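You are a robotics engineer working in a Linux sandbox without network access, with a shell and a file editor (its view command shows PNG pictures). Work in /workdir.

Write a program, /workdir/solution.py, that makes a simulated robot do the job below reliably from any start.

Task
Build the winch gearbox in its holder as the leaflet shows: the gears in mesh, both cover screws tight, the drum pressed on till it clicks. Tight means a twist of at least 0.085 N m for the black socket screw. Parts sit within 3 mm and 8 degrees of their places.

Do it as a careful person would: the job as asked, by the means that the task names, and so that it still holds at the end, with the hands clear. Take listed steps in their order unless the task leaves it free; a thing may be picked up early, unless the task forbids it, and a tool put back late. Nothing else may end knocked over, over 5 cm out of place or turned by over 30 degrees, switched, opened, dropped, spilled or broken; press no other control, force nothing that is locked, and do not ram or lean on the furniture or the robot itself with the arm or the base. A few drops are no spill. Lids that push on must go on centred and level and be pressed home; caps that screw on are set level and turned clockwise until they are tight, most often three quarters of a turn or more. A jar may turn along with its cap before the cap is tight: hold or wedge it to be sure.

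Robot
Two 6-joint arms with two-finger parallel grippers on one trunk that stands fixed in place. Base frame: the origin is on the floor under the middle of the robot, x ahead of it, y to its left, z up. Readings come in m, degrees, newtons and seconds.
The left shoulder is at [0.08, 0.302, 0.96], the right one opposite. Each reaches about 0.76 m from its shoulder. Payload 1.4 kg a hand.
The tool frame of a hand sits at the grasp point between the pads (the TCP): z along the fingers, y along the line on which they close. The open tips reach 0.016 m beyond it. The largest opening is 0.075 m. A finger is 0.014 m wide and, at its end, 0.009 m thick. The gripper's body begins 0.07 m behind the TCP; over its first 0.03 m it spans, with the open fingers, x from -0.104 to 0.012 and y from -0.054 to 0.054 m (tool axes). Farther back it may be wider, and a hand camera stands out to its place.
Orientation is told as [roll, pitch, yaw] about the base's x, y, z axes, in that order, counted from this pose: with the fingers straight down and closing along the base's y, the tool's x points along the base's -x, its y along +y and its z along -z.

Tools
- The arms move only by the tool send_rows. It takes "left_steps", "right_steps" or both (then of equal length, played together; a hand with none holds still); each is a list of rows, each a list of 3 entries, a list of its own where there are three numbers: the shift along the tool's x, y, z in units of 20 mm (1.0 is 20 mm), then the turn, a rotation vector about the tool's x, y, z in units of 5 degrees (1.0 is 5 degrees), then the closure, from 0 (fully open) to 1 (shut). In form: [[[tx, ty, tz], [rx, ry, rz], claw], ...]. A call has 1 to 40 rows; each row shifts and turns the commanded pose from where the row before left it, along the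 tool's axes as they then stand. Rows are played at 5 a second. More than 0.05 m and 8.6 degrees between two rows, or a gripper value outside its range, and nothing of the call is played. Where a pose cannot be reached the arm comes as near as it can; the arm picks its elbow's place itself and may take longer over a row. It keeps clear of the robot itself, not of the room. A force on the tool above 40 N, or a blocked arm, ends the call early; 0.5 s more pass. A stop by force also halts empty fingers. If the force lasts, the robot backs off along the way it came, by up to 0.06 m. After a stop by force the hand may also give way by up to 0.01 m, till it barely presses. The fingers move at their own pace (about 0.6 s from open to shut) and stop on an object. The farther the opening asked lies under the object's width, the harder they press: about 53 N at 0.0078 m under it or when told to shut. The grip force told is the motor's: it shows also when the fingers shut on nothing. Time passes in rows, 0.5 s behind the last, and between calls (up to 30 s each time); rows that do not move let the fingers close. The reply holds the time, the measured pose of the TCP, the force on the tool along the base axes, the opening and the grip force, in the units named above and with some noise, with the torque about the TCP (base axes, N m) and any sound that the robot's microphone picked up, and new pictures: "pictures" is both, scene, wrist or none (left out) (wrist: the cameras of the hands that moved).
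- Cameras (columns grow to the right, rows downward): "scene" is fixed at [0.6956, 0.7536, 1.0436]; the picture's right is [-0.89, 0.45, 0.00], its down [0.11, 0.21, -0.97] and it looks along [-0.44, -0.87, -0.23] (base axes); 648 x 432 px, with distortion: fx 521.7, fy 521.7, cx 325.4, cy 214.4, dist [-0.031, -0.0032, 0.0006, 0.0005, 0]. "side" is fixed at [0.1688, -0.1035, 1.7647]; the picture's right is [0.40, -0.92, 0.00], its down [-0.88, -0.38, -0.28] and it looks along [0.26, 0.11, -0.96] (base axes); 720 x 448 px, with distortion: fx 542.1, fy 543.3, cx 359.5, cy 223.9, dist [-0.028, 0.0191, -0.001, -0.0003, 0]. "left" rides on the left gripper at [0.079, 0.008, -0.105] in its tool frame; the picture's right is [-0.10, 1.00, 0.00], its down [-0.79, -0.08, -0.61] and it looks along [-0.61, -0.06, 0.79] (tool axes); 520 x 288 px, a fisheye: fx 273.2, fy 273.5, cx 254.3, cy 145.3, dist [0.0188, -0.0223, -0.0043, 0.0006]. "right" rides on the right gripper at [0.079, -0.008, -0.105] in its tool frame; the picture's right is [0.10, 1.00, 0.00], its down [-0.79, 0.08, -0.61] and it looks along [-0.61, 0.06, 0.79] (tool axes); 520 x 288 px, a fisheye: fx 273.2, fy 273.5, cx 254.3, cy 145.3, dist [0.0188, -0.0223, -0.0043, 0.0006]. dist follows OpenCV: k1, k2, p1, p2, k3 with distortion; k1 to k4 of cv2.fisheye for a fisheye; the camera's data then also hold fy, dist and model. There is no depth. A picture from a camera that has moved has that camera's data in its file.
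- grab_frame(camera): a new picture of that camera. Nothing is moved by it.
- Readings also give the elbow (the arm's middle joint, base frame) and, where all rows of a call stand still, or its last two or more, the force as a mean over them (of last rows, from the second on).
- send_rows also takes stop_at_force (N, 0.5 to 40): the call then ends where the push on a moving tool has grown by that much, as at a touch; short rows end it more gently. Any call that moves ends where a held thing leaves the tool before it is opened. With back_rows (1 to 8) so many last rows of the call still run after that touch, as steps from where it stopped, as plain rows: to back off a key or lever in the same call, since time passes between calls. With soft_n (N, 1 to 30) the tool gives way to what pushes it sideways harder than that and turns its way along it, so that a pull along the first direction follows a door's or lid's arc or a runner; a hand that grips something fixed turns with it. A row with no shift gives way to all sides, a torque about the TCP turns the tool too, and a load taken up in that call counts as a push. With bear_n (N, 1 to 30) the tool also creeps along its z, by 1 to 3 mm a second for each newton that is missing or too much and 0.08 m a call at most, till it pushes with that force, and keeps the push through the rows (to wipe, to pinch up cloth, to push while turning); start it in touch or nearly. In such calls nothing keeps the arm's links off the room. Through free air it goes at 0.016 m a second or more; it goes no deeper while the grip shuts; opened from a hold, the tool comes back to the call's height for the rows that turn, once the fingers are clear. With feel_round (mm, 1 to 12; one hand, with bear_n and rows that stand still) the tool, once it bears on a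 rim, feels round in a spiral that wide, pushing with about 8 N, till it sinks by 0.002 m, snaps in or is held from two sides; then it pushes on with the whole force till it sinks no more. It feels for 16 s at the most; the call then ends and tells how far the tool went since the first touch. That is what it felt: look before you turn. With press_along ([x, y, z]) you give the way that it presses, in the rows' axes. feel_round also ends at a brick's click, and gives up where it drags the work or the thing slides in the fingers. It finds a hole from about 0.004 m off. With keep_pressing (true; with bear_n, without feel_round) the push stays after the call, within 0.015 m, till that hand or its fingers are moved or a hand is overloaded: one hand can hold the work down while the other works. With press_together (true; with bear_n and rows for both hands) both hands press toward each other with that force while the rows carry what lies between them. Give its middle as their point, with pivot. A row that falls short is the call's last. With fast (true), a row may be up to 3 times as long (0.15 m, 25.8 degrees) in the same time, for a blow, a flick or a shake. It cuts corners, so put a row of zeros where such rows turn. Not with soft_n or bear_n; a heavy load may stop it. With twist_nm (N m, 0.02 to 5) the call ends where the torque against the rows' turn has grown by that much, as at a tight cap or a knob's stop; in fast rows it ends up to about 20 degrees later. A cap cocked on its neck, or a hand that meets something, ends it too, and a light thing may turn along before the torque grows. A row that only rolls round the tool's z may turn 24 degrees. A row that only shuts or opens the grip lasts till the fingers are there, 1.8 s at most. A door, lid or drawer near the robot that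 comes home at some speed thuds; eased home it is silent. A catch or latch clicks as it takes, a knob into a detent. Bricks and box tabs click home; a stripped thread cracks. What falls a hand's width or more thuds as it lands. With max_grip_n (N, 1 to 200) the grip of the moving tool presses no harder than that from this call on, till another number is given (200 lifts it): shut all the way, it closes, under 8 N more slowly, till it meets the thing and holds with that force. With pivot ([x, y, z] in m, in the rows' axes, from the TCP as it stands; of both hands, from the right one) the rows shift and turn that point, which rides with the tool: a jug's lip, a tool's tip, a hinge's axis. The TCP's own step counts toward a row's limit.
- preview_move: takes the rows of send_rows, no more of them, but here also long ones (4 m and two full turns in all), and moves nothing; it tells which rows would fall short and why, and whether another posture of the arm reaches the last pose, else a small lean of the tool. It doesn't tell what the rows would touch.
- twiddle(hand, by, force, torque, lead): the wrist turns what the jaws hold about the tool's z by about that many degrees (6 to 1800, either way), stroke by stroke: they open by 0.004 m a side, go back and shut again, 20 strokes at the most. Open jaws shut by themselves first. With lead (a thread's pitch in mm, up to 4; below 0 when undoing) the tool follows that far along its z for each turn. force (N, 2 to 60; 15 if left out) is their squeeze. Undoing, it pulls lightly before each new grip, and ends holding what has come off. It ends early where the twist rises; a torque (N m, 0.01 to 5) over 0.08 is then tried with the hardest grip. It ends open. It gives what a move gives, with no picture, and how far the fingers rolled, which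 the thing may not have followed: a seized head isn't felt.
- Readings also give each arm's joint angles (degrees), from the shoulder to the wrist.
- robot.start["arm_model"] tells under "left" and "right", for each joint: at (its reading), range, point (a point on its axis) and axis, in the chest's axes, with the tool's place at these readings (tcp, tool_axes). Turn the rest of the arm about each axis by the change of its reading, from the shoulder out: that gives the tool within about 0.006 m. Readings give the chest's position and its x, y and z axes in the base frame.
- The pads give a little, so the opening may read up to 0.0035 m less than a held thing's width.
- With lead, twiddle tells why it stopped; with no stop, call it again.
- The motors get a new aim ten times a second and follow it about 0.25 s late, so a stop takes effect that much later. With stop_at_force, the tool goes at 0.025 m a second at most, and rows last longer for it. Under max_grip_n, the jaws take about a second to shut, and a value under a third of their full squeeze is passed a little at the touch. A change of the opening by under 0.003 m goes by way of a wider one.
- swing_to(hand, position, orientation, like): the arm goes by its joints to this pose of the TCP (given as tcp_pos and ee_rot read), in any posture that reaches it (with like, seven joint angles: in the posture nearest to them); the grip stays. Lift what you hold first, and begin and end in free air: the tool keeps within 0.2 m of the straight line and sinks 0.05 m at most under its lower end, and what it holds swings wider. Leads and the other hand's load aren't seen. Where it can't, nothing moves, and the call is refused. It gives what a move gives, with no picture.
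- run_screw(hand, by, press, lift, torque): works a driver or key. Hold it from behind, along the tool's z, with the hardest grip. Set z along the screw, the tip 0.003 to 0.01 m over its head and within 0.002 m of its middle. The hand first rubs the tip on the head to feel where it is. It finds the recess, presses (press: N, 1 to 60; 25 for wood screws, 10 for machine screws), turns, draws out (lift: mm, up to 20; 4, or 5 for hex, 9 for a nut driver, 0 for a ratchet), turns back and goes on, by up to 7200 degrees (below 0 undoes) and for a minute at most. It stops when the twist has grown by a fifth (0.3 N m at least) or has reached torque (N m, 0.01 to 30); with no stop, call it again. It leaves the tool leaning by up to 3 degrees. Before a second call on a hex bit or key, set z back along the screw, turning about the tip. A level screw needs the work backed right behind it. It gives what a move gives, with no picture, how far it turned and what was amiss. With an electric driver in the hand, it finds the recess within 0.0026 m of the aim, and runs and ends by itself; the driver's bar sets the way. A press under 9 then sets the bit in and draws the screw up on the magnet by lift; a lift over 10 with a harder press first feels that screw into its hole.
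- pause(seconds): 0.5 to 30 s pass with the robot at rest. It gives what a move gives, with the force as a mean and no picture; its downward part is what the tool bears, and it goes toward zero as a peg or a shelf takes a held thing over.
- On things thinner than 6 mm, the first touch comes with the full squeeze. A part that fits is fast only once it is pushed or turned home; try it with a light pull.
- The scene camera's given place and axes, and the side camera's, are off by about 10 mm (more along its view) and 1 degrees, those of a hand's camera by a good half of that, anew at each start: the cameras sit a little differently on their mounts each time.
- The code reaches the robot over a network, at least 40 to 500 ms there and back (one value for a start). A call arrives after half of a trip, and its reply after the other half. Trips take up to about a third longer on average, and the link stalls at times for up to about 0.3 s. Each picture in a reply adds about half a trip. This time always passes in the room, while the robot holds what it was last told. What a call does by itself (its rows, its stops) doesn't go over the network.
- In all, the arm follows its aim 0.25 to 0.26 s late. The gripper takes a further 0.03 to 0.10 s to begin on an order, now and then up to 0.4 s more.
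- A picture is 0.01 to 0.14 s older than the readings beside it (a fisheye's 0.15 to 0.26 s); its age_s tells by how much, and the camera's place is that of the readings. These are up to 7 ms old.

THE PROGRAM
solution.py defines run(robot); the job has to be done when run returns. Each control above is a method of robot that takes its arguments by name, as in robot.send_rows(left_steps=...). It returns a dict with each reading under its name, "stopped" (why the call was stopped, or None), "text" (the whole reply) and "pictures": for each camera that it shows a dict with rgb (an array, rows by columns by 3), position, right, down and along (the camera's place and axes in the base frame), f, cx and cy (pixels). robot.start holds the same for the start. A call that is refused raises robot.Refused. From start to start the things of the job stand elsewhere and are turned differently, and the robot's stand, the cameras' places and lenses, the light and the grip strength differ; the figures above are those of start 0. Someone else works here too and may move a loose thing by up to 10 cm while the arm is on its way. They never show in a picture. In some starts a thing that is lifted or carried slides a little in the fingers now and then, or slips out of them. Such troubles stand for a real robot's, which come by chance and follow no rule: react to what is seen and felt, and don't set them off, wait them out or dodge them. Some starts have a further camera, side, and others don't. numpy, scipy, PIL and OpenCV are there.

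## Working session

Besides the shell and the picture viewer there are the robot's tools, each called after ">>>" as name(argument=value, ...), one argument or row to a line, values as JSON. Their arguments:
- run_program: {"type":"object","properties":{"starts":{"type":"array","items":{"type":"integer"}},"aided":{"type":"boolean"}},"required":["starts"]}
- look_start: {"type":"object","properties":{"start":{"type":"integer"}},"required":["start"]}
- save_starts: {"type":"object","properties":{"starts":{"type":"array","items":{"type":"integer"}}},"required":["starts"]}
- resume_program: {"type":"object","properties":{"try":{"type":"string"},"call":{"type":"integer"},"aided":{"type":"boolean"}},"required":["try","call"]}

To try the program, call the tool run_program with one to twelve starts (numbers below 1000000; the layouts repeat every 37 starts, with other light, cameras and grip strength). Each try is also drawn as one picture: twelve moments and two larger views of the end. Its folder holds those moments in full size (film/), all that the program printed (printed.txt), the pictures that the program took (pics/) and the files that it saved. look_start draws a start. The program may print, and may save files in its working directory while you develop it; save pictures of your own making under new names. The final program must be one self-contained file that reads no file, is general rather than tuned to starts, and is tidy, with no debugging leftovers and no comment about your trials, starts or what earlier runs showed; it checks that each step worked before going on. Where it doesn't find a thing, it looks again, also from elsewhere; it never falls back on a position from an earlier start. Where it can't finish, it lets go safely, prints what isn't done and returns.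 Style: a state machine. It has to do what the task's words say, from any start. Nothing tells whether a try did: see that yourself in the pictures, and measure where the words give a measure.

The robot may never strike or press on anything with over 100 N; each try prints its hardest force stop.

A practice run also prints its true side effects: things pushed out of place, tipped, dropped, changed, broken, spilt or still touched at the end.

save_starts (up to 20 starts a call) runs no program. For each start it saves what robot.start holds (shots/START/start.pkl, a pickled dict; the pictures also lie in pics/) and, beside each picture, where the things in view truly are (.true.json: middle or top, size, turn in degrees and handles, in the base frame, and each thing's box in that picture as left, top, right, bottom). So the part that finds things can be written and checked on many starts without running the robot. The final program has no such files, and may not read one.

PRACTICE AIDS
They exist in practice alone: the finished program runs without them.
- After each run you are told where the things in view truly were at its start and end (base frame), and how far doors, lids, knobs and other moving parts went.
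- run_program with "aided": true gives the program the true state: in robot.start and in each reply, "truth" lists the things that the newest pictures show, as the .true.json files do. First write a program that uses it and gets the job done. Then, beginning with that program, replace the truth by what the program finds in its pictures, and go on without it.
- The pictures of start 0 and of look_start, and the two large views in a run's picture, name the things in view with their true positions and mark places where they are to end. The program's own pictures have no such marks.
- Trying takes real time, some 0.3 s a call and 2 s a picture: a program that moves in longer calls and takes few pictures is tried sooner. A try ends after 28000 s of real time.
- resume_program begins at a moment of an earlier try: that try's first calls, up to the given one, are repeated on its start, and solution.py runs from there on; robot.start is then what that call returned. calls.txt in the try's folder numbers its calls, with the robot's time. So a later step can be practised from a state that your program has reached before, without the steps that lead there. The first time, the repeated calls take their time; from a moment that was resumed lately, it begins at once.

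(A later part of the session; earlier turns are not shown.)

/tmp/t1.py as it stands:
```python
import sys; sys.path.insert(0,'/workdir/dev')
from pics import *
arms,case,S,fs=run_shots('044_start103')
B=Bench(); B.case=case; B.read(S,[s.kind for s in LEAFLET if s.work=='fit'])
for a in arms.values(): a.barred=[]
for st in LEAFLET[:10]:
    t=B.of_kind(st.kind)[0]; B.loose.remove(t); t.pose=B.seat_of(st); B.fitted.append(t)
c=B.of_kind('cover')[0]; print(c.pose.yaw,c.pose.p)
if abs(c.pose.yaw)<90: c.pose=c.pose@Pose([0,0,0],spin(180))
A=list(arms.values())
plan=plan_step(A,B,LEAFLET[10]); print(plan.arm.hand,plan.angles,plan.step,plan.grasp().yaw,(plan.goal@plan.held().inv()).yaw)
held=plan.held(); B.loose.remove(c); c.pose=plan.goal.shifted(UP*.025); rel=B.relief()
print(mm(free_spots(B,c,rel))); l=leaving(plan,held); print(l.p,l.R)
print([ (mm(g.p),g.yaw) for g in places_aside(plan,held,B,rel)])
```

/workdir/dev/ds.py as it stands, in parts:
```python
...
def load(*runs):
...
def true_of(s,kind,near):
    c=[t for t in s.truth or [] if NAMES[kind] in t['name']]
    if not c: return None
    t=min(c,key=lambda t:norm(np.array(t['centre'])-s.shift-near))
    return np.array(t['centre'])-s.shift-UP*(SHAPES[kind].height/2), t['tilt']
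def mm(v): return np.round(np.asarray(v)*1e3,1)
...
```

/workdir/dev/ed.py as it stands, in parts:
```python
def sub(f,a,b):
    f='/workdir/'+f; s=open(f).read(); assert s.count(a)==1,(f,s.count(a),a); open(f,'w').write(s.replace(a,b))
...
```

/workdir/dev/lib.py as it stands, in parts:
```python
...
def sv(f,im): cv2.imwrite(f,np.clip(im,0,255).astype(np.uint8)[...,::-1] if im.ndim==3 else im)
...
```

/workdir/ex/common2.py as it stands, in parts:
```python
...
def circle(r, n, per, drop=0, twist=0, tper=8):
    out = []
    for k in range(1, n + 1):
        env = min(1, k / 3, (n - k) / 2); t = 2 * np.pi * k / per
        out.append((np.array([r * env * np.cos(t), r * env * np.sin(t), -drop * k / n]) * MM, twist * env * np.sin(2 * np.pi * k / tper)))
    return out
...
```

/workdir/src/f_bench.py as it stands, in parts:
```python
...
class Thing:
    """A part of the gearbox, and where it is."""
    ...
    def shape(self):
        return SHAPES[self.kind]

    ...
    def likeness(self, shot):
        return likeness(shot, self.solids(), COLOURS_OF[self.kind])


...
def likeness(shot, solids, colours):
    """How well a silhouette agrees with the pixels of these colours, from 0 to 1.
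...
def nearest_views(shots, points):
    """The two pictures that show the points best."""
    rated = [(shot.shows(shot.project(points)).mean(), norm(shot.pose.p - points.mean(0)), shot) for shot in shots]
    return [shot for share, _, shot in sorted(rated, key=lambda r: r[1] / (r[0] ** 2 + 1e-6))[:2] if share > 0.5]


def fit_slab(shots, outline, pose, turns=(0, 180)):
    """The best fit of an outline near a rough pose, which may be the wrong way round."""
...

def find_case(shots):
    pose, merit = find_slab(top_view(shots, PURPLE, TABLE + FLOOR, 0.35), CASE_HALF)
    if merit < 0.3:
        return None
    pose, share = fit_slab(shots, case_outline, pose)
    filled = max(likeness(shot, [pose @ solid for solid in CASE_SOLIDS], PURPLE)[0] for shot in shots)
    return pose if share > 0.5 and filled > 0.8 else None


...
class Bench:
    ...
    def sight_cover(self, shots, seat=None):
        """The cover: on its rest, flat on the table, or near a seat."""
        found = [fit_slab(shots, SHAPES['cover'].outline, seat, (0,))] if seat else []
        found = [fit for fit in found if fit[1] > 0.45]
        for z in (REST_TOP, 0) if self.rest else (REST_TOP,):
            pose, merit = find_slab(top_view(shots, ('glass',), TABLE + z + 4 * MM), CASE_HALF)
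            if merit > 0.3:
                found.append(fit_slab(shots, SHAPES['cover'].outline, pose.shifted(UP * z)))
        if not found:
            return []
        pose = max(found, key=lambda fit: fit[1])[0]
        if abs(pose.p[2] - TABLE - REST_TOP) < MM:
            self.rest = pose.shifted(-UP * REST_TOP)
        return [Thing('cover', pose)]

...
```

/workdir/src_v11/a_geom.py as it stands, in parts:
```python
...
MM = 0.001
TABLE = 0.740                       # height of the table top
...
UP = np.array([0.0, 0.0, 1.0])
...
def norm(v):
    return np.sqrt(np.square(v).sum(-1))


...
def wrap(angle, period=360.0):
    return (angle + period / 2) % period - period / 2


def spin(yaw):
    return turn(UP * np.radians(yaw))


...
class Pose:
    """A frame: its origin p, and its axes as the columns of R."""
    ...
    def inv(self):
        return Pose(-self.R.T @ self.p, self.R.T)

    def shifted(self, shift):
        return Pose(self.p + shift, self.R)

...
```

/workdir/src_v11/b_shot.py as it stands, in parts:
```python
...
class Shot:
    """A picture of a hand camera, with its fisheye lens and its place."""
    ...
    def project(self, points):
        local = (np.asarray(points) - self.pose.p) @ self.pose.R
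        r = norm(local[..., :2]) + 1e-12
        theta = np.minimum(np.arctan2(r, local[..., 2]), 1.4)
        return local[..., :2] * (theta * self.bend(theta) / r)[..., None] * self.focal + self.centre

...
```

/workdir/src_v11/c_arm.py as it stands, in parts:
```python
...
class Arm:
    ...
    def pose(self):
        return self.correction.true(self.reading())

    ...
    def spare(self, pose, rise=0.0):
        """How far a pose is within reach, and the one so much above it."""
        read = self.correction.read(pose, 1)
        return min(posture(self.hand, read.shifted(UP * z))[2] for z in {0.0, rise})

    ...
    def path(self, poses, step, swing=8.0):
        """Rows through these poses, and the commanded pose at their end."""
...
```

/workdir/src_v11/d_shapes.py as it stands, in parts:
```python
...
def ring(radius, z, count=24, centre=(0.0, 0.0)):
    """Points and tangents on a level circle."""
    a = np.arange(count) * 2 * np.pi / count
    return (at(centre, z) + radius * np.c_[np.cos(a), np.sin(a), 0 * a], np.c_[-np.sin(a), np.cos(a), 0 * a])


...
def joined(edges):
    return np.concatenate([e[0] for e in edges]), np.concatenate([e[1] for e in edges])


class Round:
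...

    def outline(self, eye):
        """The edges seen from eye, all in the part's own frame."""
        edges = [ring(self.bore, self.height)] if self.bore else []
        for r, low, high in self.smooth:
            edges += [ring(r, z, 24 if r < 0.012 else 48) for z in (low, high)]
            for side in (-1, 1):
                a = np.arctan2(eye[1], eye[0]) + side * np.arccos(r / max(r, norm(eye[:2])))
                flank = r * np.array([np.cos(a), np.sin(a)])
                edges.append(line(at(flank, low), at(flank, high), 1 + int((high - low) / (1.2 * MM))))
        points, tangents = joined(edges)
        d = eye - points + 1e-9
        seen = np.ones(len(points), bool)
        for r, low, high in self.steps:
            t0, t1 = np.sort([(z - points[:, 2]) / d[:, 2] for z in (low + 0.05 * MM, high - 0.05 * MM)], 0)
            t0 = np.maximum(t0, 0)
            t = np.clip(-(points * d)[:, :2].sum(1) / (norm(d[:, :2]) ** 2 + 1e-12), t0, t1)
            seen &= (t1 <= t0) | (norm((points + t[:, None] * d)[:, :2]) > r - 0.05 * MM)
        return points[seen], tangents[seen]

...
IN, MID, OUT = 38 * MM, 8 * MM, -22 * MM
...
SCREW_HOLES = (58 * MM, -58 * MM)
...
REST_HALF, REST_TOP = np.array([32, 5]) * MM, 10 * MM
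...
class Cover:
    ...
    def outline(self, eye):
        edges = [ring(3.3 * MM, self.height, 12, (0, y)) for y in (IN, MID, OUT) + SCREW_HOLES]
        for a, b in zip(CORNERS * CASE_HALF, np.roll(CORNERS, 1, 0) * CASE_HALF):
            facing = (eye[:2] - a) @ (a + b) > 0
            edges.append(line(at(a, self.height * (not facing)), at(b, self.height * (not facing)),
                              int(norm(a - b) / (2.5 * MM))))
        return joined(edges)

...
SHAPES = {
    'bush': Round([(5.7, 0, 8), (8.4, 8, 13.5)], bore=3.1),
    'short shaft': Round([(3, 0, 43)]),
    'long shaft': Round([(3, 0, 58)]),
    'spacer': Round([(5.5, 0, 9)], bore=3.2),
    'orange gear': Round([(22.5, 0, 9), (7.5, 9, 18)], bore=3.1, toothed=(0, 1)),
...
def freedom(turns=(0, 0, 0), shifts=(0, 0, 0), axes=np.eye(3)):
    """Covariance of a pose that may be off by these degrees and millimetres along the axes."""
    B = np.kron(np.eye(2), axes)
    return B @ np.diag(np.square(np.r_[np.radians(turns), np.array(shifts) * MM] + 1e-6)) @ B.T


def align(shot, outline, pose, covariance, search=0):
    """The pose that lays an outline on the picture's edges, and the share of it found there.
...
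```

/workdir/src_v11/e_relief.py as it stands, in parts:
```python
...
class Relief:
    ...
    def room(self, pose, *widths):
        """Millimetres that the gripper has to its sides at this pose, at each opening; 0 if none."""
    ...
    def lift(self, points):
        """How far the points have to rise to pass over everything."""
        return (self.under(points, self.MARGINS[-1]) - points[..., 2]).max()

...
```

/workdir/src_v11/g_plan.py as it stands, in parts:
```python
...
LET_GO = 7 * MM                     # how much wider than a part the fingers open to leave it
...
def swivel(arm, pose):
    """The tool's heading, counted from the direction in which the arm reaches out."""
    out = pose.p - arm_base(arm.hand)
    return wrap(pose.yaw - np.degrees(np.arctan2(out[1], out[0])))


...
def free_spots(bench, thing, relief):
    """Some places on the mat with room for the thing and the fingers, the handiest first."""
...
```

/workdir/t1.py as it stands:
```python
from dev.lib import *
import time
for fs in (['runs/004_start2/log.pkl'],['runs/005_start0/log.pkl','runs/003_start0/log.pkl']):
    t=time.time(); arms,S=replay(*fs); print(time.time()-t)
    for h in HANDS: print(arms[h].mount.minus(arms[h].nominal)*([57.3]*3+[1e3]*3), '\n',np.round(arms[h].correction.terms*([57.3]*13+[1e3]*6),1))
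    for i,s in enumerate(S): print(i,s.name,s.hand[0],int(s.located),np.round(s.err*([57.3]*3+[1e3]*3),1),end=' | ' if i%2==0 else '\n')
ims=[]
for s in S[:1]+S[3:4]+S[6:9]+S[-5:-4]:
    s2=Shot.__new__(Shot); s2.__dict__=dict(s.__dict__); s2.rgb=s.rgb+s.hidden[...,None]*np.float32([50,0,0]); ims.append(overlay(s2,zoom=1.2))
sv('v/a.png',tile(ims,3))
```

View /workdir/v/c103.png

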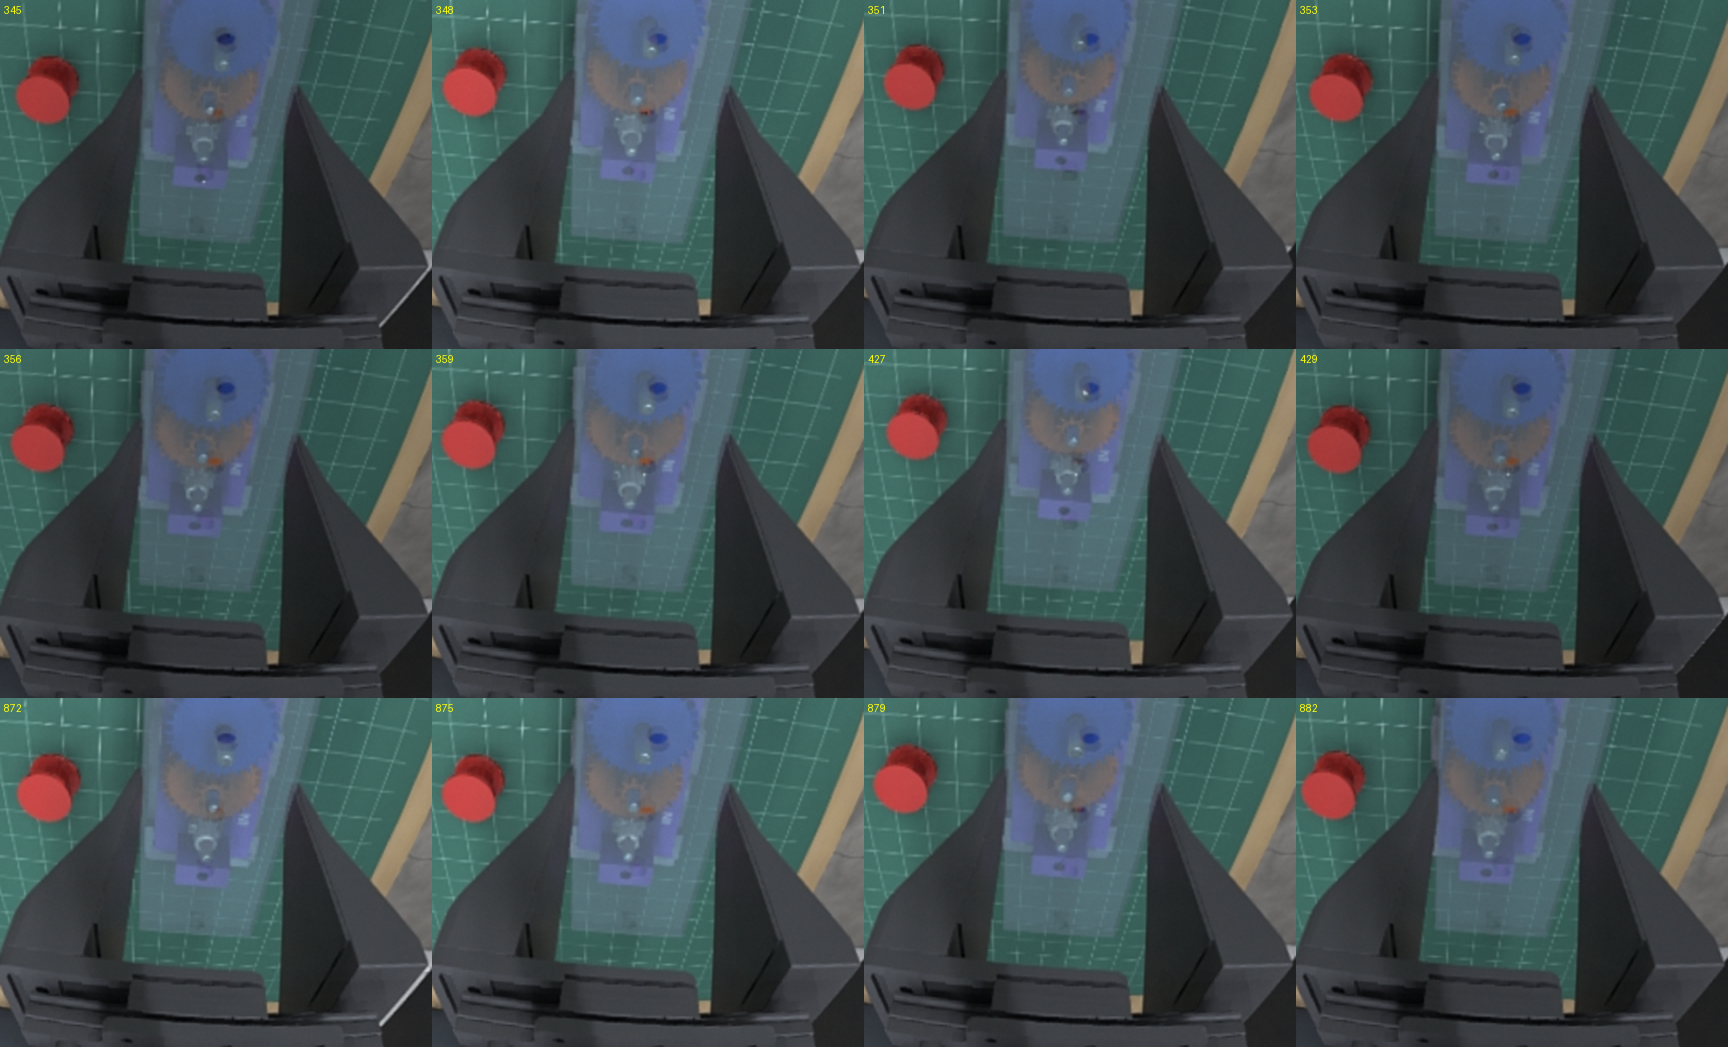

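```bash
cd /workdir && cat >> /tmp/t1.py <<'E'
skin=c.shape.skin(); arm=plan.arm
for spot in free_spots(B,c,rel):
    goals=[Pose(spot+l.p,spin(y)@l.R) for y in range(-180,180,15)]
    ok=[g for g in goals if rel.lift(g@skin)<.5*MM]
    print(mm(spot),[(round(g.yaw),round(swivel(arm,g@held.inv())),round(arm.spare(g@held.inv(),.02)*1e3),rel.room(g@held.inv(),plan.width,plan.width+LET_GO)) for g in ok])
E
python3 /tmp/t1.py | tail -14
```

```text
[441. 123. 740.] [(-150, -110, -16, 12), (-135, -95, -24, 12), (-120, -80, -31, 12), (-105, -64, -39, 12), (-60, -19, -54, 12), (-15, 28, -54, 12), (30, 74, -37, 12), (45, 89, -30, 12), (60, 104, -22, 12), (75, 118, -15, 12), (120, 162, -90, 12), (165, -154, -63, 12)]
[433. 155. 740.] [(-180, -142, -37, 12), (-165, -127, -27, 12), (-150, -112, -34, 12), (-135, -97, -42, 12), (-120, -82, -50, 12), (-105, -67, -57, 12), (-90, -52, -64, 12), (-75, -37, -69, 12), (-60, -21, -73, 12), (-45, -6, -75, 12), (-30, 10, -75, 12), (-15, 25, -74, 12), (0, 40, -70, 12), (15, 56, -65, 12), (30, 71, -58, 12), (45, 86, -51, 12), (60, 101, -43, 12), (75, 116, -35, 12), (90, 131, -28, 12), (105, 145, -54, 12), (120, 160, -85, 12), (135, 174, -116, 12), (150, -171, -100, 12), (165, -156, -68, 12)]
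[433. 187. 740.] [(-180, -143, -47, 12), (-165, -129, -52, 12), (-150, -114, -59, 12), (-135, -99, -66, 12), (-120, -84, -74, 12), (-105, -69, -82, 12), (-90, -54, -88, 12), (-75, -38, -94, 12), (-60, -23, -98, 12), (-45, -8, -101, 12), (-30, 8, -101, 12), (-15, 23, -99, 12), (0, 38, -96, 12), (15, 54, -91, 12), (30, 69, -85, 12), (45, 84, -77, 12), (60, 99, -70, 12), (75, 114, -62, 12), (90, 129, -55, 12), (105, 143, -50, 12), (120, 158, -81, 12), (135, 173, -112, 12), (150, -173, -104, 12), (165, -158, -73, 12)]
[409. 115. 740.] [(-120, -82, -4, 3), (60, 102, 3, 12)]
[425. -37. 740.] []
[433.  91. 740.] []
[473. 107. 740.] [(-165, -121, -20, 12), (15, 62, -52, 12)]
[457. 211. 740.] [(-180, -143, -80, 12), (-165, -128, -86, 12), (-150, -113, -92, 12), (-135, -99, -100, 12), (-120, -84, -108, 12), (-105, -68, -115, 12), (-90, -53, -122, 12), (-75, -38, -128, 8), (-60, -23, -132, 8), (-45, -7, -134, 8), (-30, 8, -134, 5), (-15, 23, -133, 12), (0, 39, -129, 3), (15, 54, -124, 12), (30, 69, -118, 5), (45, 84, -110, 12), (60, 99, -103, 12), (75, 114, -95, 12), (90, 129, -88, 12), (105, 144, -82, 12), (120, 158, -82, 12), (135, 173, -114, 12), (150, -172, -103, 12), (165, -158, -76, 12)]
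[ 337. -157.  740.] []
[401. 203. 740.] [(-180, -147, -48, 12), (-165, -132, -46, 12), (-150, -117, -52, 12), (-135, -102, -60, 12), (-120, -87, -67, 12), (-105, -72, -75, 12), (-90, -57, -82, 12), (-75, -42, -88, 12), (-60, -27, -93, 12), (-45, -11, -95, 12), (-30, 4, -96, 12), (-15, 20, -95, 12), (0, 35, -92, 12), (15, 50, -87, 12), (30, 66, -81, 12), (45, 81, -74, 12), (60, 96, -66, 12), (75, 111, -59, 12), (90, 125, -51, 12), (105, 140, -45, 12), (120, 155, -74, 12), (135, 169, -105, 12), (150, -176, -111, 12), (165, -161, -80, 12)]
[ 361. -133.  740.] []
[465. 147. 740.] [(-180, -139, -37, 12), (-165, -124, -43, 12), (-150, -109, -50, 12), (-30, 13, -89, 12), (-15, 28, -87, 12), (0, 43, -83, 12), (15, 58, -78, 12), (30, 74, -71, 12), (150, -168, -94, 12), (165, -154, -62, 12)]
[465. 179. 740.] [(-180, -141, -61, 12), (-165, -126, -66, 12), (-150, -111, -73, 12), (-60, -20, -112, 12), (-45, -5, -114, 12), (-30, 10, -114, 12), (-15, 26, -112, 12), (0, 41, -108, 12), (15, 56, -103, 12), (30, 72, -96, 12), (120, 161, -87, 12), (135, 175, -118, 12), (150, -170, -98, 12), (165, -155, -67, 12)]
[457. -37. 740.] []
```

```bash
cd /workdir && cat > /tmp/t2.py <<'E'
import sys; sys.path.insert(0,'/workdir/dev')
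from ds import *
C=SHAPES['cover']; ims=[]
for run in ('033_start42','038_start38','036_start23','036_start27','038_start25','038_start27'):
    S=load(run); s=[s for s in S if s.kind=='cover' and s.who[0] in('approach','grip') and s.thing and not s.held and abs(s.thing.p[2]-TABLE-REST_TOP)<.002][0]
    t=true_of(s,'cover',s.thing.p); o=f'{run} {s.located} prior {mm(s.thing.p-t[0]) if t else None}'
    for search in (0,1.5,2.5):
        p,sh=align(s,C.outline,s.thing,freedom((0,0,2),(2.5,2.5,0)),search); o+=f' | {sh:.2f} {mm(p.p-(t[0] if t else s.thing.p))} {p.yaw:.1f}'
    print(o)
    im=cv2.resize(np.clip(s.rgb*1.2,0,255).astype(np.uint8)[0:240,110:410],None,fx=2,fy=2,interpolation=cv2.INTER_CUBIC)
    for u,v in s.project(p@C.outline(p.inv()@s.pose.p)[0]): cv2.circle(im,(int((u-110+.5)*2),int((v+.5)*2)),1,(255,255,0),-1)
    ims.append(im)
sv('v/cov.png',np.vstack([np.hstack(ims[:3]),np.hstack(ims[3:])]))
E
python3 /tmp/t2.py
```

```text
033_start42 True prior [-10.2   1.2  -0. ] | 0.31 [-10.   1.  -0.] -1.8 | 0.32 [-9.1  1.2 -0. ] -1.8 | 0.32 [-9.1  1.1 -0. ] -1.7
038_start38 True prior [-3.2  3.3 -0. ] | 0.28 [-3.2  3.3 -0. ] -34.0 | 0.27 [-2.   1.4 -0. ] -33.8 | 0.30 [-2.   0.9 -0. ] -34.0
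036_start23 True prior [-1.   0.2 -0. ] | 0.44 [-0.9  0.7  0. ] 6.1 | 0.44 [-0.9  0.7  0. ] 6.1 | 0.45 [-1.   0.8  0. ] 6.1
036_start27 True prior [-3.3 -0.3 -0. ] | 0.29 [-2.8 -0.2 -0. ] 0.3 | 0.44 [-0.2 -0.2 -0. ] 1.1 | 0.40 [-0.4 -0.2 -0. ] 0.7
038_start25 True prior [-2.1 -0.3  0. ] | 0.29 [-2.  0.  0.] -8.2 | 0.63 [ 0.  -0.1  0. ] -7.4 | 0.63 [ 0.  -0.1  0. ] -7.4
038_start27 True prior [-3.2 -0.6 -0. ] | 0.27 [-3.  -0.5  0. ] 1.6 | 0.61 [ 0.2 -0.4 -0. ] 1.7 | 0.62 [ 0.3 -0.4 -0. ] 1.8
```

View /workdir/v/cov.png

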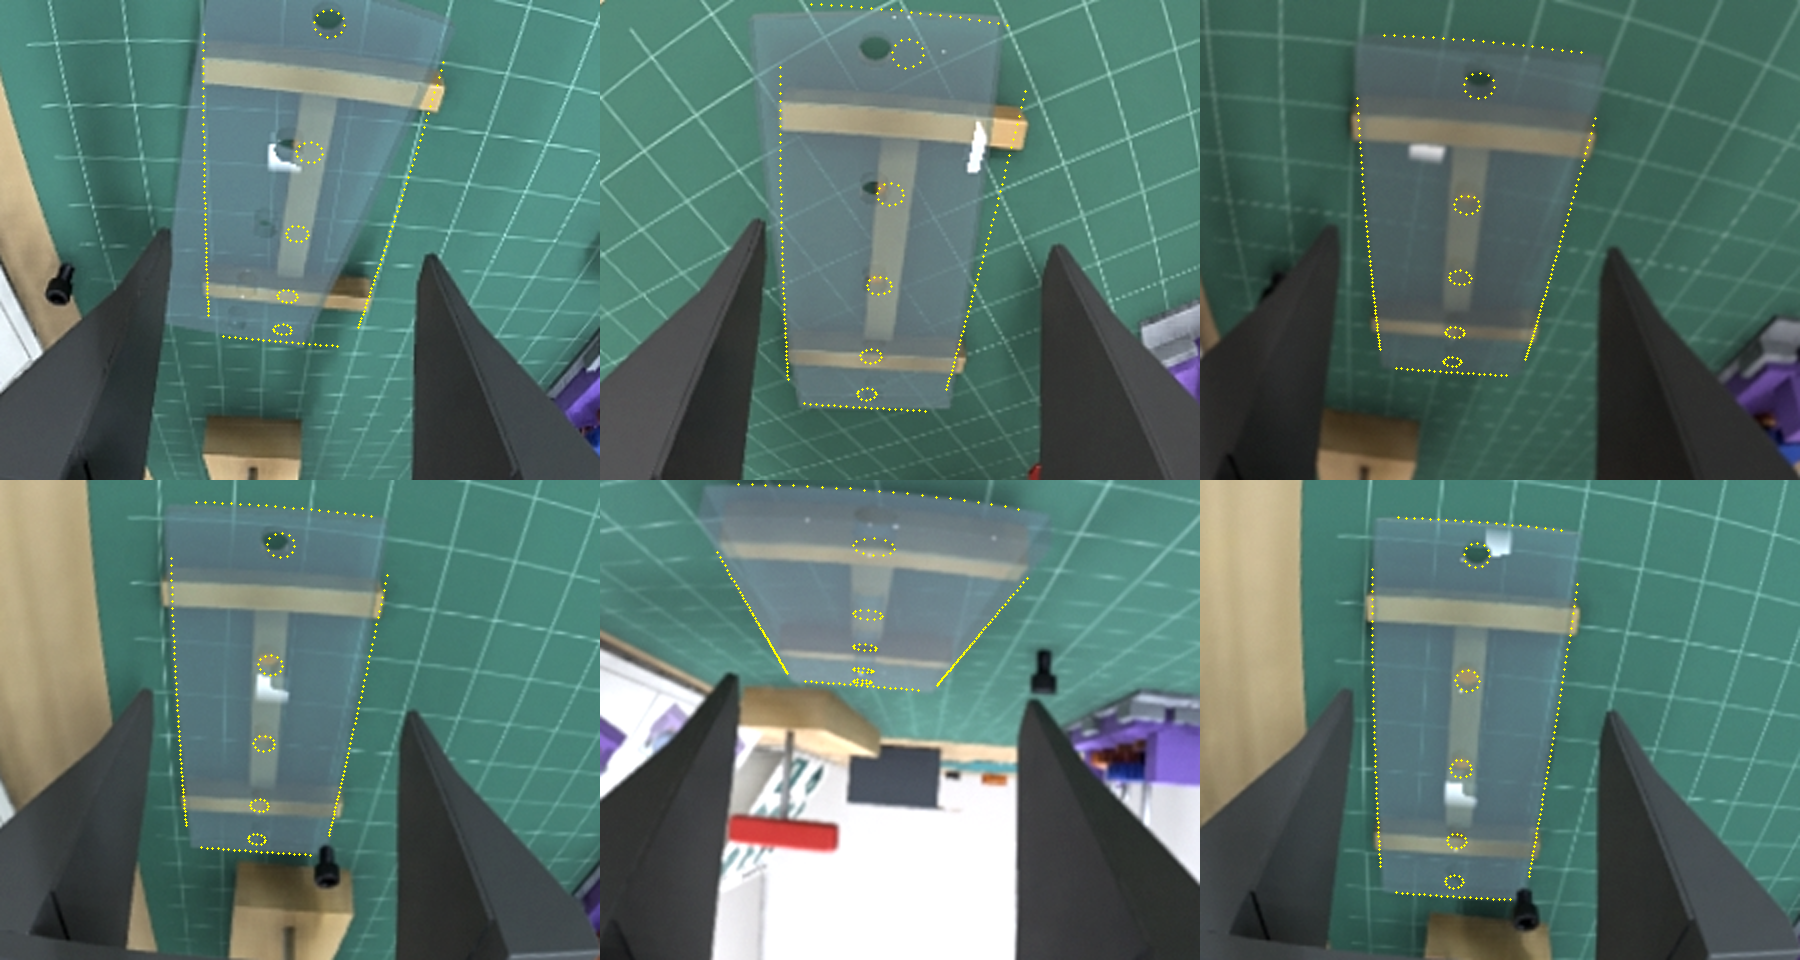

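```bash
cd /workdir && cat > dev/t_cov.py <<'E'
import sys,glob,os,time; sys.path.insert(0,'/workdir/dev')
from ds import *
C=SHAPES['cover']; HALF=Pose([0,0,0],spin(180))
def holes(eye): return joined([ring(3.3*MM,C.height,12,(0,y)) for y in (IN,MID,OUT)])
def A(s,p): return align(s,holes,p,freedom((0,0,.2),(.4,.4,0)))[1]
def multi(shot,pose):
    starts=[pose@Pose([x*MM,0,0],spin(yaw)) for x in range(-9,10,3) for yaw in range(-9,10,3)]
    return max((align(shot,C.outline,st,freedom((0,0,1.5),(1,3,0),pose.R),2.5) for st in starts),key=lambda f:f[1])
def un(d):
    s=Shot.__new__(Shot); s.__dict__=dict(d); s.rgb=d['rgb'].astype(np.float32); s.hidden=np.unpackbits(d['hidden']).reshape(288,520)>0; s.mat_colour=np.array([62.,104,92]); s.pose,s.tool=Pose(*d['pose']),Pose(*d['tool']); return s
cases=[]
if sys.argv[1]=='cv':
  for f in sorted(glob.glob('v/cv_*.pkl')):
    D=pickle.load(open(f,'rb')); cases+=[(f[5:-4],un(d),Pose(*D['cover']),None) for d in D['close'][:1]]
else:
  for f in sorted(glob.glob('v/ds_*.pkl')):
    run=f[5:-4]
    try: S=load(run)
    except Exception as e: continue
    for s in [s for s in S if s.kind=='cover' and s.who[0] in('approach',) and s.thing and not s.held and abs(s.thing.p[2]-TABLE-REST_TOP)<.002][:1]:
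        t=true_of(s,'cover',s.thing.p); cases.append((run,s,s.thing,t and t[0]))
rng=np.random.default_rng(0)
for run,s,p,t in cases:
    a,sa=align(s,C.outline,p,freedom((0,0,2),(2.5,2.5,0))); t0=time.time(); b,sb=multi(s,p); dt=time.time()-t0
    ref=t if t is not None else a.p
    o=f'{run:14s} old {sa:.2f} {mm((a.p-ref)[:2])} new {sb:.2f} {mm((b.p-ref)[:2])} {wrap(b.yaw-a.yaw):.1f} {dt:.1f}s A {A(s,b):.2f} {A(s,b@HALF):.2f} |'
    for k in range(3):
        q=b@Pose([*rng.uniform(-7,7,2)*MM,0],spin(rng.uniform(-7,7)+180*(k==2))); c,sc=multi(s,q)
        o+=f' {norm(c.p-b.p)*1e3:.1f}/{sc:.2f}'
    o+=f' rev A {A(s,c):.2f} {A(s,c@HALF):.2f}'
    print(o,flush=True)
E
(python3 dev/t_cov.py cv > /tmp/e0.txt 2>&1 & python3 dev/t_cov.py ds > /tmp/e1.txt 2>&1; wait); cat /tmp/e0.txt /tmp/e1.txt
```

```text
044_start100   old 0.52 [0. 0.] new 0.58 [ 0.1 -0. ] 0.0 0.5s A 0.45 0.16 | 0.0/0.58 0.2/0.54 0.1/0.52 rev A 0.17 0.51
044_start101   old 0.57 [0. 0.] new 0.64 [-0.1  0. ] 0.0 0.6s A 0.43 0.14 | 0.0/0.58 0.0/0.61 0.1/0.55 rev A 0.14 0.40
044_start102   old 0.48 [0. 0.] new 0.48 [0.1 0. ] 0.1 0.5s A 0.35 0.21 | 5.2/0.41 0.1/0.46 0.1/0.42 rev A 0.20 0.42
044_start103   old 0.65 [0. 0.] new 0.71 [-0.1 -0. ] -0.1 0.6s A 0.57 0.19 | 0.0/0.69 0.1/0.72 0.0/0.64 rev A 0.20 0.53
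044_start104   old 0.52 [0. 0.] new 0.53 [-0.1  0. ] -0.1 0.9s A 0.44 0.22 | 0.0/0.50 0.1/0.54 0.1/0.47 rev A 0.26 0.34
044_start105   old 0.60 [0. 0.] new 0.60 [-0.1  0.1] -0.2 0.9s A 0.54 0.39 | 0.3/0.46 0.2/0.64 0.3/0.59 rev A 0.36 0.54
044_start106   old 0.50 [0. 0.] new 0.51 [ 0. -0.] -0.0 0.8s A 0.41 0.36 | 0.1/0.50 0.3/0.52 0.1/0.48 rev A 0.45 0.35
044_start107   old 0.61 [0. 0.] new 0.60 [-0.3 -0.1] 0.3 0.6s A 0.00 0.00 | 1.1/0.54 1.6/0.58 1.4/0.58 rev A 0.00 0.00
044_start108   old 0.71 [0. 0.] new 0.68 [-0.  0.] -0.0 0.8s A 0.61 0.08 | 0.1/0.71 0.0/0.64 0.1/0.56 rev A 0.08 0.67
044_start109   old 0.46 [0. 0.] new 0.66 [-0.2  0. ] -1.5 0.5s A 0.60 0.24 | 0.1/0.67 0.1/0.69 0.0/0.61 rev A 0.19 0.67
044_start110   old 0.49 [0. 0.] new 0.50 [-0.  0.] 0.0 0.5s A 0.65 0.14 | 0.0/0.53 0.0/0.53 6.7/0.49 rev A 0.09 0.22
044_start111   old 0.56 [0. 0.] new 0.58 [-0.1  0. ] 0.0 0.7s A 0.50 0.07 | 0.1/0.55 0.1/0.56 0.0/0.50 rev A 0.07 0.53
028_start29    old 0.62 [ 0.1 -0.4] new 0.63 [ 0.1 -0.4] -0.0 0.6s A 0.52 0.13 | 0.1/0.67 0.1/0.62 10.8/0.58 rev A 0.10 0.12
030_start29    old 0.65 [ 0.4 -0.2] new 0.65 [ 0.4 -0.2] -0.0 0.8s A 0.72 0.11 | 0.0/0.63 0.1/0.71 10.8/0.49 rev A 0.13 0.22
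031_start2     old 0.66 [0.4 0.4] new 0.71 [0.4 0.4] -0.1 0.9s A 0.74 0.07 | 0.1/0.70 0.1/0.67 0.2/0.52 rev A 0.09 0.82
032_start1     old 0.59 [-0.1 -0.6] new 0.59 [-0.1 -0.6] -0.0 0.9s A 0.70 0.19 | 0.0/0.61 0.0/0.58 0.1/0.53 rev A 0.17 0.69
033_start42    old 0.31 [-10.   1.] new 0.66 [-0.8  0.5] -8.5 0.9s A 0.61 0.20 | 0.1/0.68 0.2/0.65 0.2/0.53 rev A 0.30 0.59
033_start46    old 0.49 [0.4 0.2] new 0.52 [0.3 0.3] -0.0 0.8s A 0.46 0.15 | 0.2/0.43 0.0/0.49 0.4/0.44 rev A 0.23 0.41
033_start50    old 0.65 [-0.4 -0.2] new 0.67 [-0.4 -0.2] 0.0 0.7s A 0.61 0.18 | 0.1/0.65 0.0/0.67 0.1/0.57 rev A 0.15 0.63
034_start83    old 0.67 [-0.1 -0.2] new 0.69 [-0.1 -0.3] 0.0 0.5s A 0.63 0.26 | 0.0/0.65 0.2/0.65 0.2/0.61 rev A 0.23 0.62
035_start76    old 0.60 [-0.5 -0.1] new 0.63 [-0.4 -0.1] -0.2 0.5s A 0.63 0.11 | 0.2/0.58 0.1/0.61 0.2/0.53 rev A 0.10 0.60
035_start77    old 0.72 [-0.2  0.7] new 0.71 [-0.2  0.7] 0.0 0.8s A 0.49 0.19 | 0.1/0.72 0.0/0.74 0.0/0.65 rev A 0.18 0.46
035_start81    old 0.67 [-0.3 -0.3] new 0.71 [-0.5 -0.3] -0.1 0.7s A 0.68 0.21 | 0.0/0.69 0.1/0.73 11.4/0.53 rev A 0.27 0.11
035_start84    old 0.64 [-0.6 -0.3] new 0.65 [-0.6 -0.3] 0.0 0.7s A 0.54 0.17 | 0.0/0.61 0.0/0.62 0.1/0.55 rev A 0.25 0.56
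036_start16    old 0.62 [ 0.1 -0.3] new 0.64 [ 0.1 -0.4] 0.0 0.6s A 0.46 0.07 | 0.1/0.56 0.1/0.62 0.0/0.56 rev A 0.11 0.44
036_start23    old 0.44 [-0.9  0.7] new 0.43 [-0.8  0.7] 0.1 0.5s A 0.25 0.17 | 0.1/0.45 0.2/0.45 0.1/0.42 rev A 0.16 0.22
036_start27    old 0.29 [-2.8 -0.2] new 0.51 [ 2.4 -0.2] 0.0 0.5s A 0.28 0.19 | 2.6/0.64 2.5/0.65 0.2/0.49 rev A 0.18 0.28
036_start8     old 0.72 [ 0.4 -0.5] new 0.75 [ 0.4 -0.5] 0.0 0.5s A 0.53 0.07 | 0.0/0.76 0.0/0.75 0.1/0.62 rev A 0.09 0.60
038_start25    old 0.29 [-2.  0.] new 0.64 [ 0.1 -0.1] 0.8 0.5s A 0.45 0.32 | 0.1/0.62 0.1/0.58 0.1/0.59 rev A 0.30 0.55
038_start27    old 0.27 [-3.  -0.5] new 0.59 [ 0.4 -0.4] 0.2 0.5s A 0.58 0.06 | 0.1/0.61 0.1/0.57 0.4/0.47 rev A 0.19 0.59
038_start38    old 0.28 [-3.2  3.3] new 0.49 [-0.1 -0.1] 4.1 0.5s A 0.54 0.12 | 0.1/0.66 0.1/0.46 0.2/0.61 rev A 0.09 0.54
038_start58    old 0.68 [-0.5  0.5] new 0.69 [-0.4  0.5] 0.0 0.5s A 0.62 0.21 | 0.1/0.63 0.1/0.67 0.1/0.61 rev A 0.26 0.58
039_start38    old 0.65 [ 0.2 -0.2] new 0.68 [-0.  -0.1] -0.1 0.5s A 0.66 0.28 | 0.1/0.68 0.0/0.60 0.1/0.64 rev A 0.27 0.74
041_start29    old 0.54 [-0.2 -0.7] new 0.55 [-4.5 -1.1] 0.2 0.7s A 0.11 0.08 | 0.0/0.56 0.0/0.57 7.5/0.47 rev A 0.21 0.12
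```

```bash
cd /workdir && cp -r src src_v11b 2>/dev/null; python3 - <<'E'
import sys; sys.path.insert(0,'/workdir/dev')
from ed import *
f='src/d_shapes.py'
sub(f,'''    def outline(self, eye):
        edges = [ring(3.3 * MM, self.height, 12, (0, y)) for y in (IN, MID, OUT) + SCREW_HOLES]
''','''    def holes(self, eye, places=(IN, MID, OUT)):
        """The rims of its holes. Only those for the shafts tell its ends apart."""
        return joined([ring(3.3 * MM, self.height, 12, (0, y)) for y in places])

    def outline(self, eye):
        edges = [self.holes(eye, (IN, MID, OUT) + SCREW_HOLES)]
''')
f='src/f_bench.py'
sub(f,'''def find_case(shots):''','''def rate_cover(shot, pose):
    """A rating for the best pose of the cover near this one, and that pose.

    Its faint edges are easily taken for those of its rest, so there are many starts, and its holes count extra.
    """
    cover, rated = SHAPES['cover'], []
    for x, yaw in itertools.product(range(-9, 10, 3), repeat=2):
        fit, share = align(shot, cover.outline, pose @ Pose([x * MM, 0, 0], spin(yaw)),
                           freedom((0, 0, 1.5), (1, 4, 0), pose.R), 2.5)
        holes = align(shot, cover.holes, fit, freedom((0, 0, 0.2), (0.4, 0.4, 0)))[1]
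        rated.append((share + holes / 2 - 5 * norm(fit.p - pose.p), fit))
    return max(rated, key=lambda pair: pair[0])


def refit_cover(shots, pose, trust=0.0):
    """The best pose of the cover near this one, or end for end with it if that is better by more than trust."""
    same, other = ([rate_cover(shot, pose @ Pose([0, 0, 0], spin(yaw))) for shot in shots] for yaw in (0, 180))
    better = sum(b[0] - a[0] for a, b in zip(same, other)) > trust
    return max(other if better else same, key=lambda pair: pair[0], default=(0, pose))[1]


def find_case(shots):''')
sub(f,'''        found = [fit_slab(shots, SHAPES['cover'].outline, seat, (0,))] if seat else []
''','''        outline = SHAPES['cover'].outline
        found = [fit_slab(shots, outline, seat, (0,))] if seat else []
''')
sub(f,'''                found.append(fit_slab(shots, SHAPES['cover'].outline, pose.shifted(UP * z)))
''','''                pose, share = fit_slab(shots, outline, pose.shifted(UP * z))
                found.append((refit_cover(nearest_views(shots, pose @ outline(UP)[0]), pose), share))
''')
E
cat > dev/t_cov2.py <<'E'
import sys,glob,os,time; sys.path.insert(0,'/workdir/dev')
from ds import *
C=SHAPES['cover']; HALF=Pose([0,0,0],spin(180))
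def un(d):
    s=Shot.__new__(Shot); s.__dict__=dict(d); s.rgb=d['rgb'].astype(np.float32); s.hidden=np.unpackbits(d['hidden']).reshape(288,520)>0; s.mat_colour=np.array([62.,104,92]); s.pose,s.tool=Pose(*d['pose']),Pose(*d['tool']); return s
def A(s,p): return align(s,C.holes,p,freedom((0,0,.2),(.4,.4,0)))[1]
cases=[]
if sys.argv[1]=='cv':
  for f in sorted(glob.glob('v/cv_*.pkl')):
    D=pickle.load(open(f,'rb')); cases+=[(f[5:-4],un(d),Pose(*D['cover']),None) for d in D['close'][:1]]
  runs=['ds_028_start29','ds_031_start2','ds_032_start1','ds_033_start42']
else: runs=[f[2:-4] for f in sorted(glob.glob('v/ds_*.pkl')) if f[5:8]>'033' or f[5:-4] in ('033_start46','033_start50')]
for run in runs:
    run=run[3:]
    try: S=load(run)
    except Exception as e: continue
    for s in [s for s in S if s.kind=='cover' and s.who[0] in('approach',) and s.thing and not s.held and abs(s.thing.p[2]-TABLE-REST_TOP)<.002][:1]:
        t=true_of(s,'cover',s.thing.p); cases.append((run,s,s.thing,t and t[0]))
rng=np.random.default_rng(0)
def see(s,p):
    q=refit_cover([s],p,.1); q,sh=align(s,C.outline,q,freedom((0,0,2),(2.5,2.5,0))); return q,sh,Thing('cover',q).likeness(s)[0]
for run,s,p,t in cases:
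    t0=time.time(); b,sb,cb=see(s,p); dt=time.time()-t0; ref=t if t is not None else p.p
    o=f'{run:14s} {mm((b.p-ref)[:2])} {wrap(b.yaw-p.yaw):.1f} {dt:.1f}s s{sb:.2f} c{cb:.2f} h{A(s,b):.2f} |'
    c,sc,cc=see(s,p@HALF); o+=f' rev {"OK" if abs(wrap(c.yaw-b.yaw))<3 and norm(c.p-b.p)<.002 else "BAD"} |'
    for r in (15,25):
        a=rng.uniform(0,6.3); q=b@Pose([r*MM*np.cos(a),r*MM*np.sin(a),0],spin(rng.uniform(-10,10))); c,sc,cc=see(s,q)
        d,sd=align(s,C.outline,q,freedom((0,0,2),(2.5,2.5,0)))
        o+=f' {norm(c.p-b.p)*1e3:.0f}mm s{sc:.2f} c{cc:.2f} h{A(s,c):.2f} (old {sd+Thing("cover",d).likeness(s)[0]:.2f})'
    print(o,flush=True)
E
(python3 dev/t_cov2.py cv > /tmp/e0.txt 2>&1 & python3 dev/t_cov2.py ds > /tmp/e1.txt 2>&1; wait); cat /tmp/e0.txt /tmp/e1.txt
```

```text
044_start100   [0.2 0. ] 0.1 2.5s s0.57 c0.90 h0.54 | rev OK | 6mm s0.39 c0.81 h0.23 (old 0.73) 24mm s0.36 c0.37 h0.22 (old 0.60)
044_start101   [-0.2  0.2] 0.0 1.6s s0.61 c0.90 h0.43 | rev OK | 22mm s0.46 c0.72 h0.21 (old 0.75) 27mm s0.46 c0.35 h0.12 (old 0.55)
044_start102   [0.1 0.2] 0.2 1.5s s0.50 c0.91 h0.33 | rev BAD | 22mm s0.37 c0.41 h0.21 (old 0.76) 24mm s0.47 c0.70 h0.26 (old 0.64)
044_start103   [ 0. -0.] -0.0 2.2s s0.65 c0.93 h0.55 | rev OK | 16mm s0.51 c0.85 h0.16 (old 0.78) 20mm s0.50 c0.88 h0.55 (old 1.07)
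044_start104   [-0.2  0.3] -0.0 2.5s s0.51 c0.90 h0.47 | rev OK | 7mm s0.36 c0.82 h0.33 (old 0.67) 30mm s0.47 c0.85 h0.35 (old 0.73)
044_start105   [-0.2  0. ] -0.2 1.7s s0.57 c0.91 h0.49 | rev BAD | 3mm s0.37 c0.85 h0.29 (old 0.87) 22mm s0.39 c0.78 h0.27 (old 0.64)
044_start106   [-0.1  0.3] -0.3 2.7s s0.49 c0.89 h0.38 | rev BAD | 4mm s0.42 c0.81 h0.24 (old 0.63) 32mm s0.35 c0.27 h0.13 (old 0.46)
044_start107   [0.8 0.1] -1.3 2.1s s0.51 c0.89 h0.00 | rev BAD | 21mm s0.35 c0.48 h0.81 (old 0.83) 30mm s0.36 c0.39 h0.40 (old 0.56)
044_start108   [0.1 0.6] 0.1 2.1s s0.70 c0.89 h0.70 | rev OK | 16mm s0.53 c0.81 h0.67 (old 0.80) 23mm s0.46 c0.39 h0.35 (old 0.46)
044_start109   [0.2 0. ] -2.2 2.4s s0.66 c0.90 h0.71 | rev OK | 22mm s0.41 c0.39 h0.44 (old 0.81) 24mm s0.54 c0.32 h0.38 (old 0.43)
044_start110   [-0.3  0.4] -0.0 2.6s s0.49 c0.89 h0.63 | rev OK | 12mm s0.45 c0.63 h0.11 (old 0.66) 34mm s0.35 c0.22 h0.29 (old 0.45)
044_start111   [-0.1  0.3] 0.1 2.6s s0.58 c0.90 h0.53 | rev OK | 2mm s0.29 c0.86 h0.19 (old 0.79) 30mm s0.41 c0.85 h0.37 (old 0.91)
028_start29    [ 0.  -0.4] 0.1 2.4s s0.66 c0.89 h0.60 | rev OK | 17mm s0.47 c0.53 h0.28 (old 0.67) 22mm s0.50 c0.85 h0.21 (old 0.89)
031_start2     [0.4 0.4] 0.1 2.3s s0.70 c0.90 h0.77 | rev OK | 14mm s0.57 c0.87 h0.78 (old 0.99) 21mm s0.48 c0.66 h0.25 (old 0.58)
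032_start1     [-0.1 -0.6] -0.1 1.4s s0.56 c0.90 h0.68 | rev OK | 22mm s0.38 c0.42 h0.23 (old 0.77) 30mm s0.48 c0.84 h0.56 (old 0.92)
033_start42    [-0.8  0.5] -8.1 1.8s s0.63 c0.88 h0.59 | rev OK | 7mm s0.28 c0.82 h0.38 (old 0.69) 27mm s0.50 c0.34 h0.23 (old 0.60)
033_start46    [0.3 0.3] -0.1 2.0s s0.53 c0.87 h0.48 | rev OK | 8mm s0.26 c0.76 h0.31 (old 0.78) 32mm s0.29 c0.28 h0.24 (old 0.61)
033_start50    [-0.4 -0.2] -0.0 1.6s s0.65 c0.89 h0.69 | rev OK | 14mm s0.45 c0.87 h0.52 (old 0.93) 31mm s0.37 c0.39 h0.25 (old 0.68)
034_start83    [-0.1 -0.2] -0.0 1.5s s0.65 c0.83 h0.63 | rev OK | 23mm s0.41 c0.32 h0.39 (old 0.71) 24mm s0.59 c0.85 h0.24 (old 0.86)
035_start76    [-0.5 -0.1] 0.1 1.8s s0.61 c0.91 h0.62 | rev OK | 14mm s0.45 c0.72 h0.48 (old 0.79) 31mm s0.48 c0.63 h0.37 (old 0.76)
035_start77    [-0.2  0.7] -0.1 2.1s s0.69 c0.91 h0.54 | rev OK | 6mm s0.52 c0.82 h0.56 (old 0.67) 29mm s0.57 c0.90 h0.46 (old 0.91)
035_start81    [-0.4 -0.3] -0.2 1.4s s0.70 c0.90 h0.71 | rev OK | 2mm s0.49 c0.86 h0.24 (old 0.73) 24mm s0.51 c0.78 h0.27 (old 0.69)
035_start84    [-0.7 -0.3] -0.1 2.8s s0.64 c0.89 h0.51 | rev OK | 6mm s0.38 c0.81 h0.32 (old 0.65) 24mm s0.43 c0.36 h0.23 (old 0.47)
036_start16    [ 0.1 -0.3] -0.2 2.8s s0.64 c0.91 h0.42 | rev OK | 16mm s0.55 c0.86 h0.29 (old 0.86) 24mm s0.54 c0.92 h0.13 (old 1.03)
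036_start23    [-0.9  0.7] 0.1 1.8s s0.43 c0.90 h0.21 | rev BAD | 9mm s0.29 c0.78 h0.12 (old 0.75) 31mm s0.35 c0.21 h0.15 (old 0.41)
036_start27    [-0.1 -0.1] 1.6 2.6s s0.59 c0.89 h0.36 | rev OK | 14mm s0.45 c0.56 h0.18 (old 0.72) 21mm s0.36 c0.48 h0.15 (old 0.49)
036_start8     [ 0.3 -0.5] -0.1 2.6s s0.71 c0.94 h0.58 | rev OK | 25mm s0.35 c0.33 h0.31 (old 0.74) 25mm s0.36 c0.33 h0.33 (old 0.51)
038_start25    [ 0.  -0.1] 1.3 2.4s s0.66 c0.93 h0.57 | rev OK | 5mm s0.50 c0.90 h0.44 (old 1.09) 30mm s0.57 c0.93 h0.55 (old 1.00)
038_start27    [ 0.3 -0.4] 1.0 2.3s s0.61 c0.89 h0.60 | rev OK | 3mm s0.51 c0.84 h0.18 (old 0.69) 29mm s0.48 c0.78 h0.45 (old 0.85)
038_start38    [ 0.5 -0.3] 5.3 2.4s s0.48 c0.90 h0.55 | rev OK | 14mm s0.38 c0.85 h0.49 (old 0.92) 25mm s0.30 c0.80 h0.37 (old 0.63)
038_start58    [-0.5  0.5] 0.2 2.3s s0.67 c0.89 h0.62 | rev OK | 22mm s0.42 c0.39 h0.33 (old 0.70) 30mm s0.56 c0.84 h0.61 (old 0.94)
039_start38    [ 0.  -0.1] -0.1 2.2s s0.69 c0.90 h0.68 | rev OK | 22mm s0.44 c0.43 h0.36 (old 0.75) 34mm s0.27 c0.28 h0.50 (old 0.51)
041_start29    [-0.2 -0.9] 0.0 2.3s s0.60 c0.90 h0.59 | rev OK | 16mm s0.43 c0.82 h0.64 (old 0.96) 30mm s0.44 c0.85 h0.39 (old 0.71)
```

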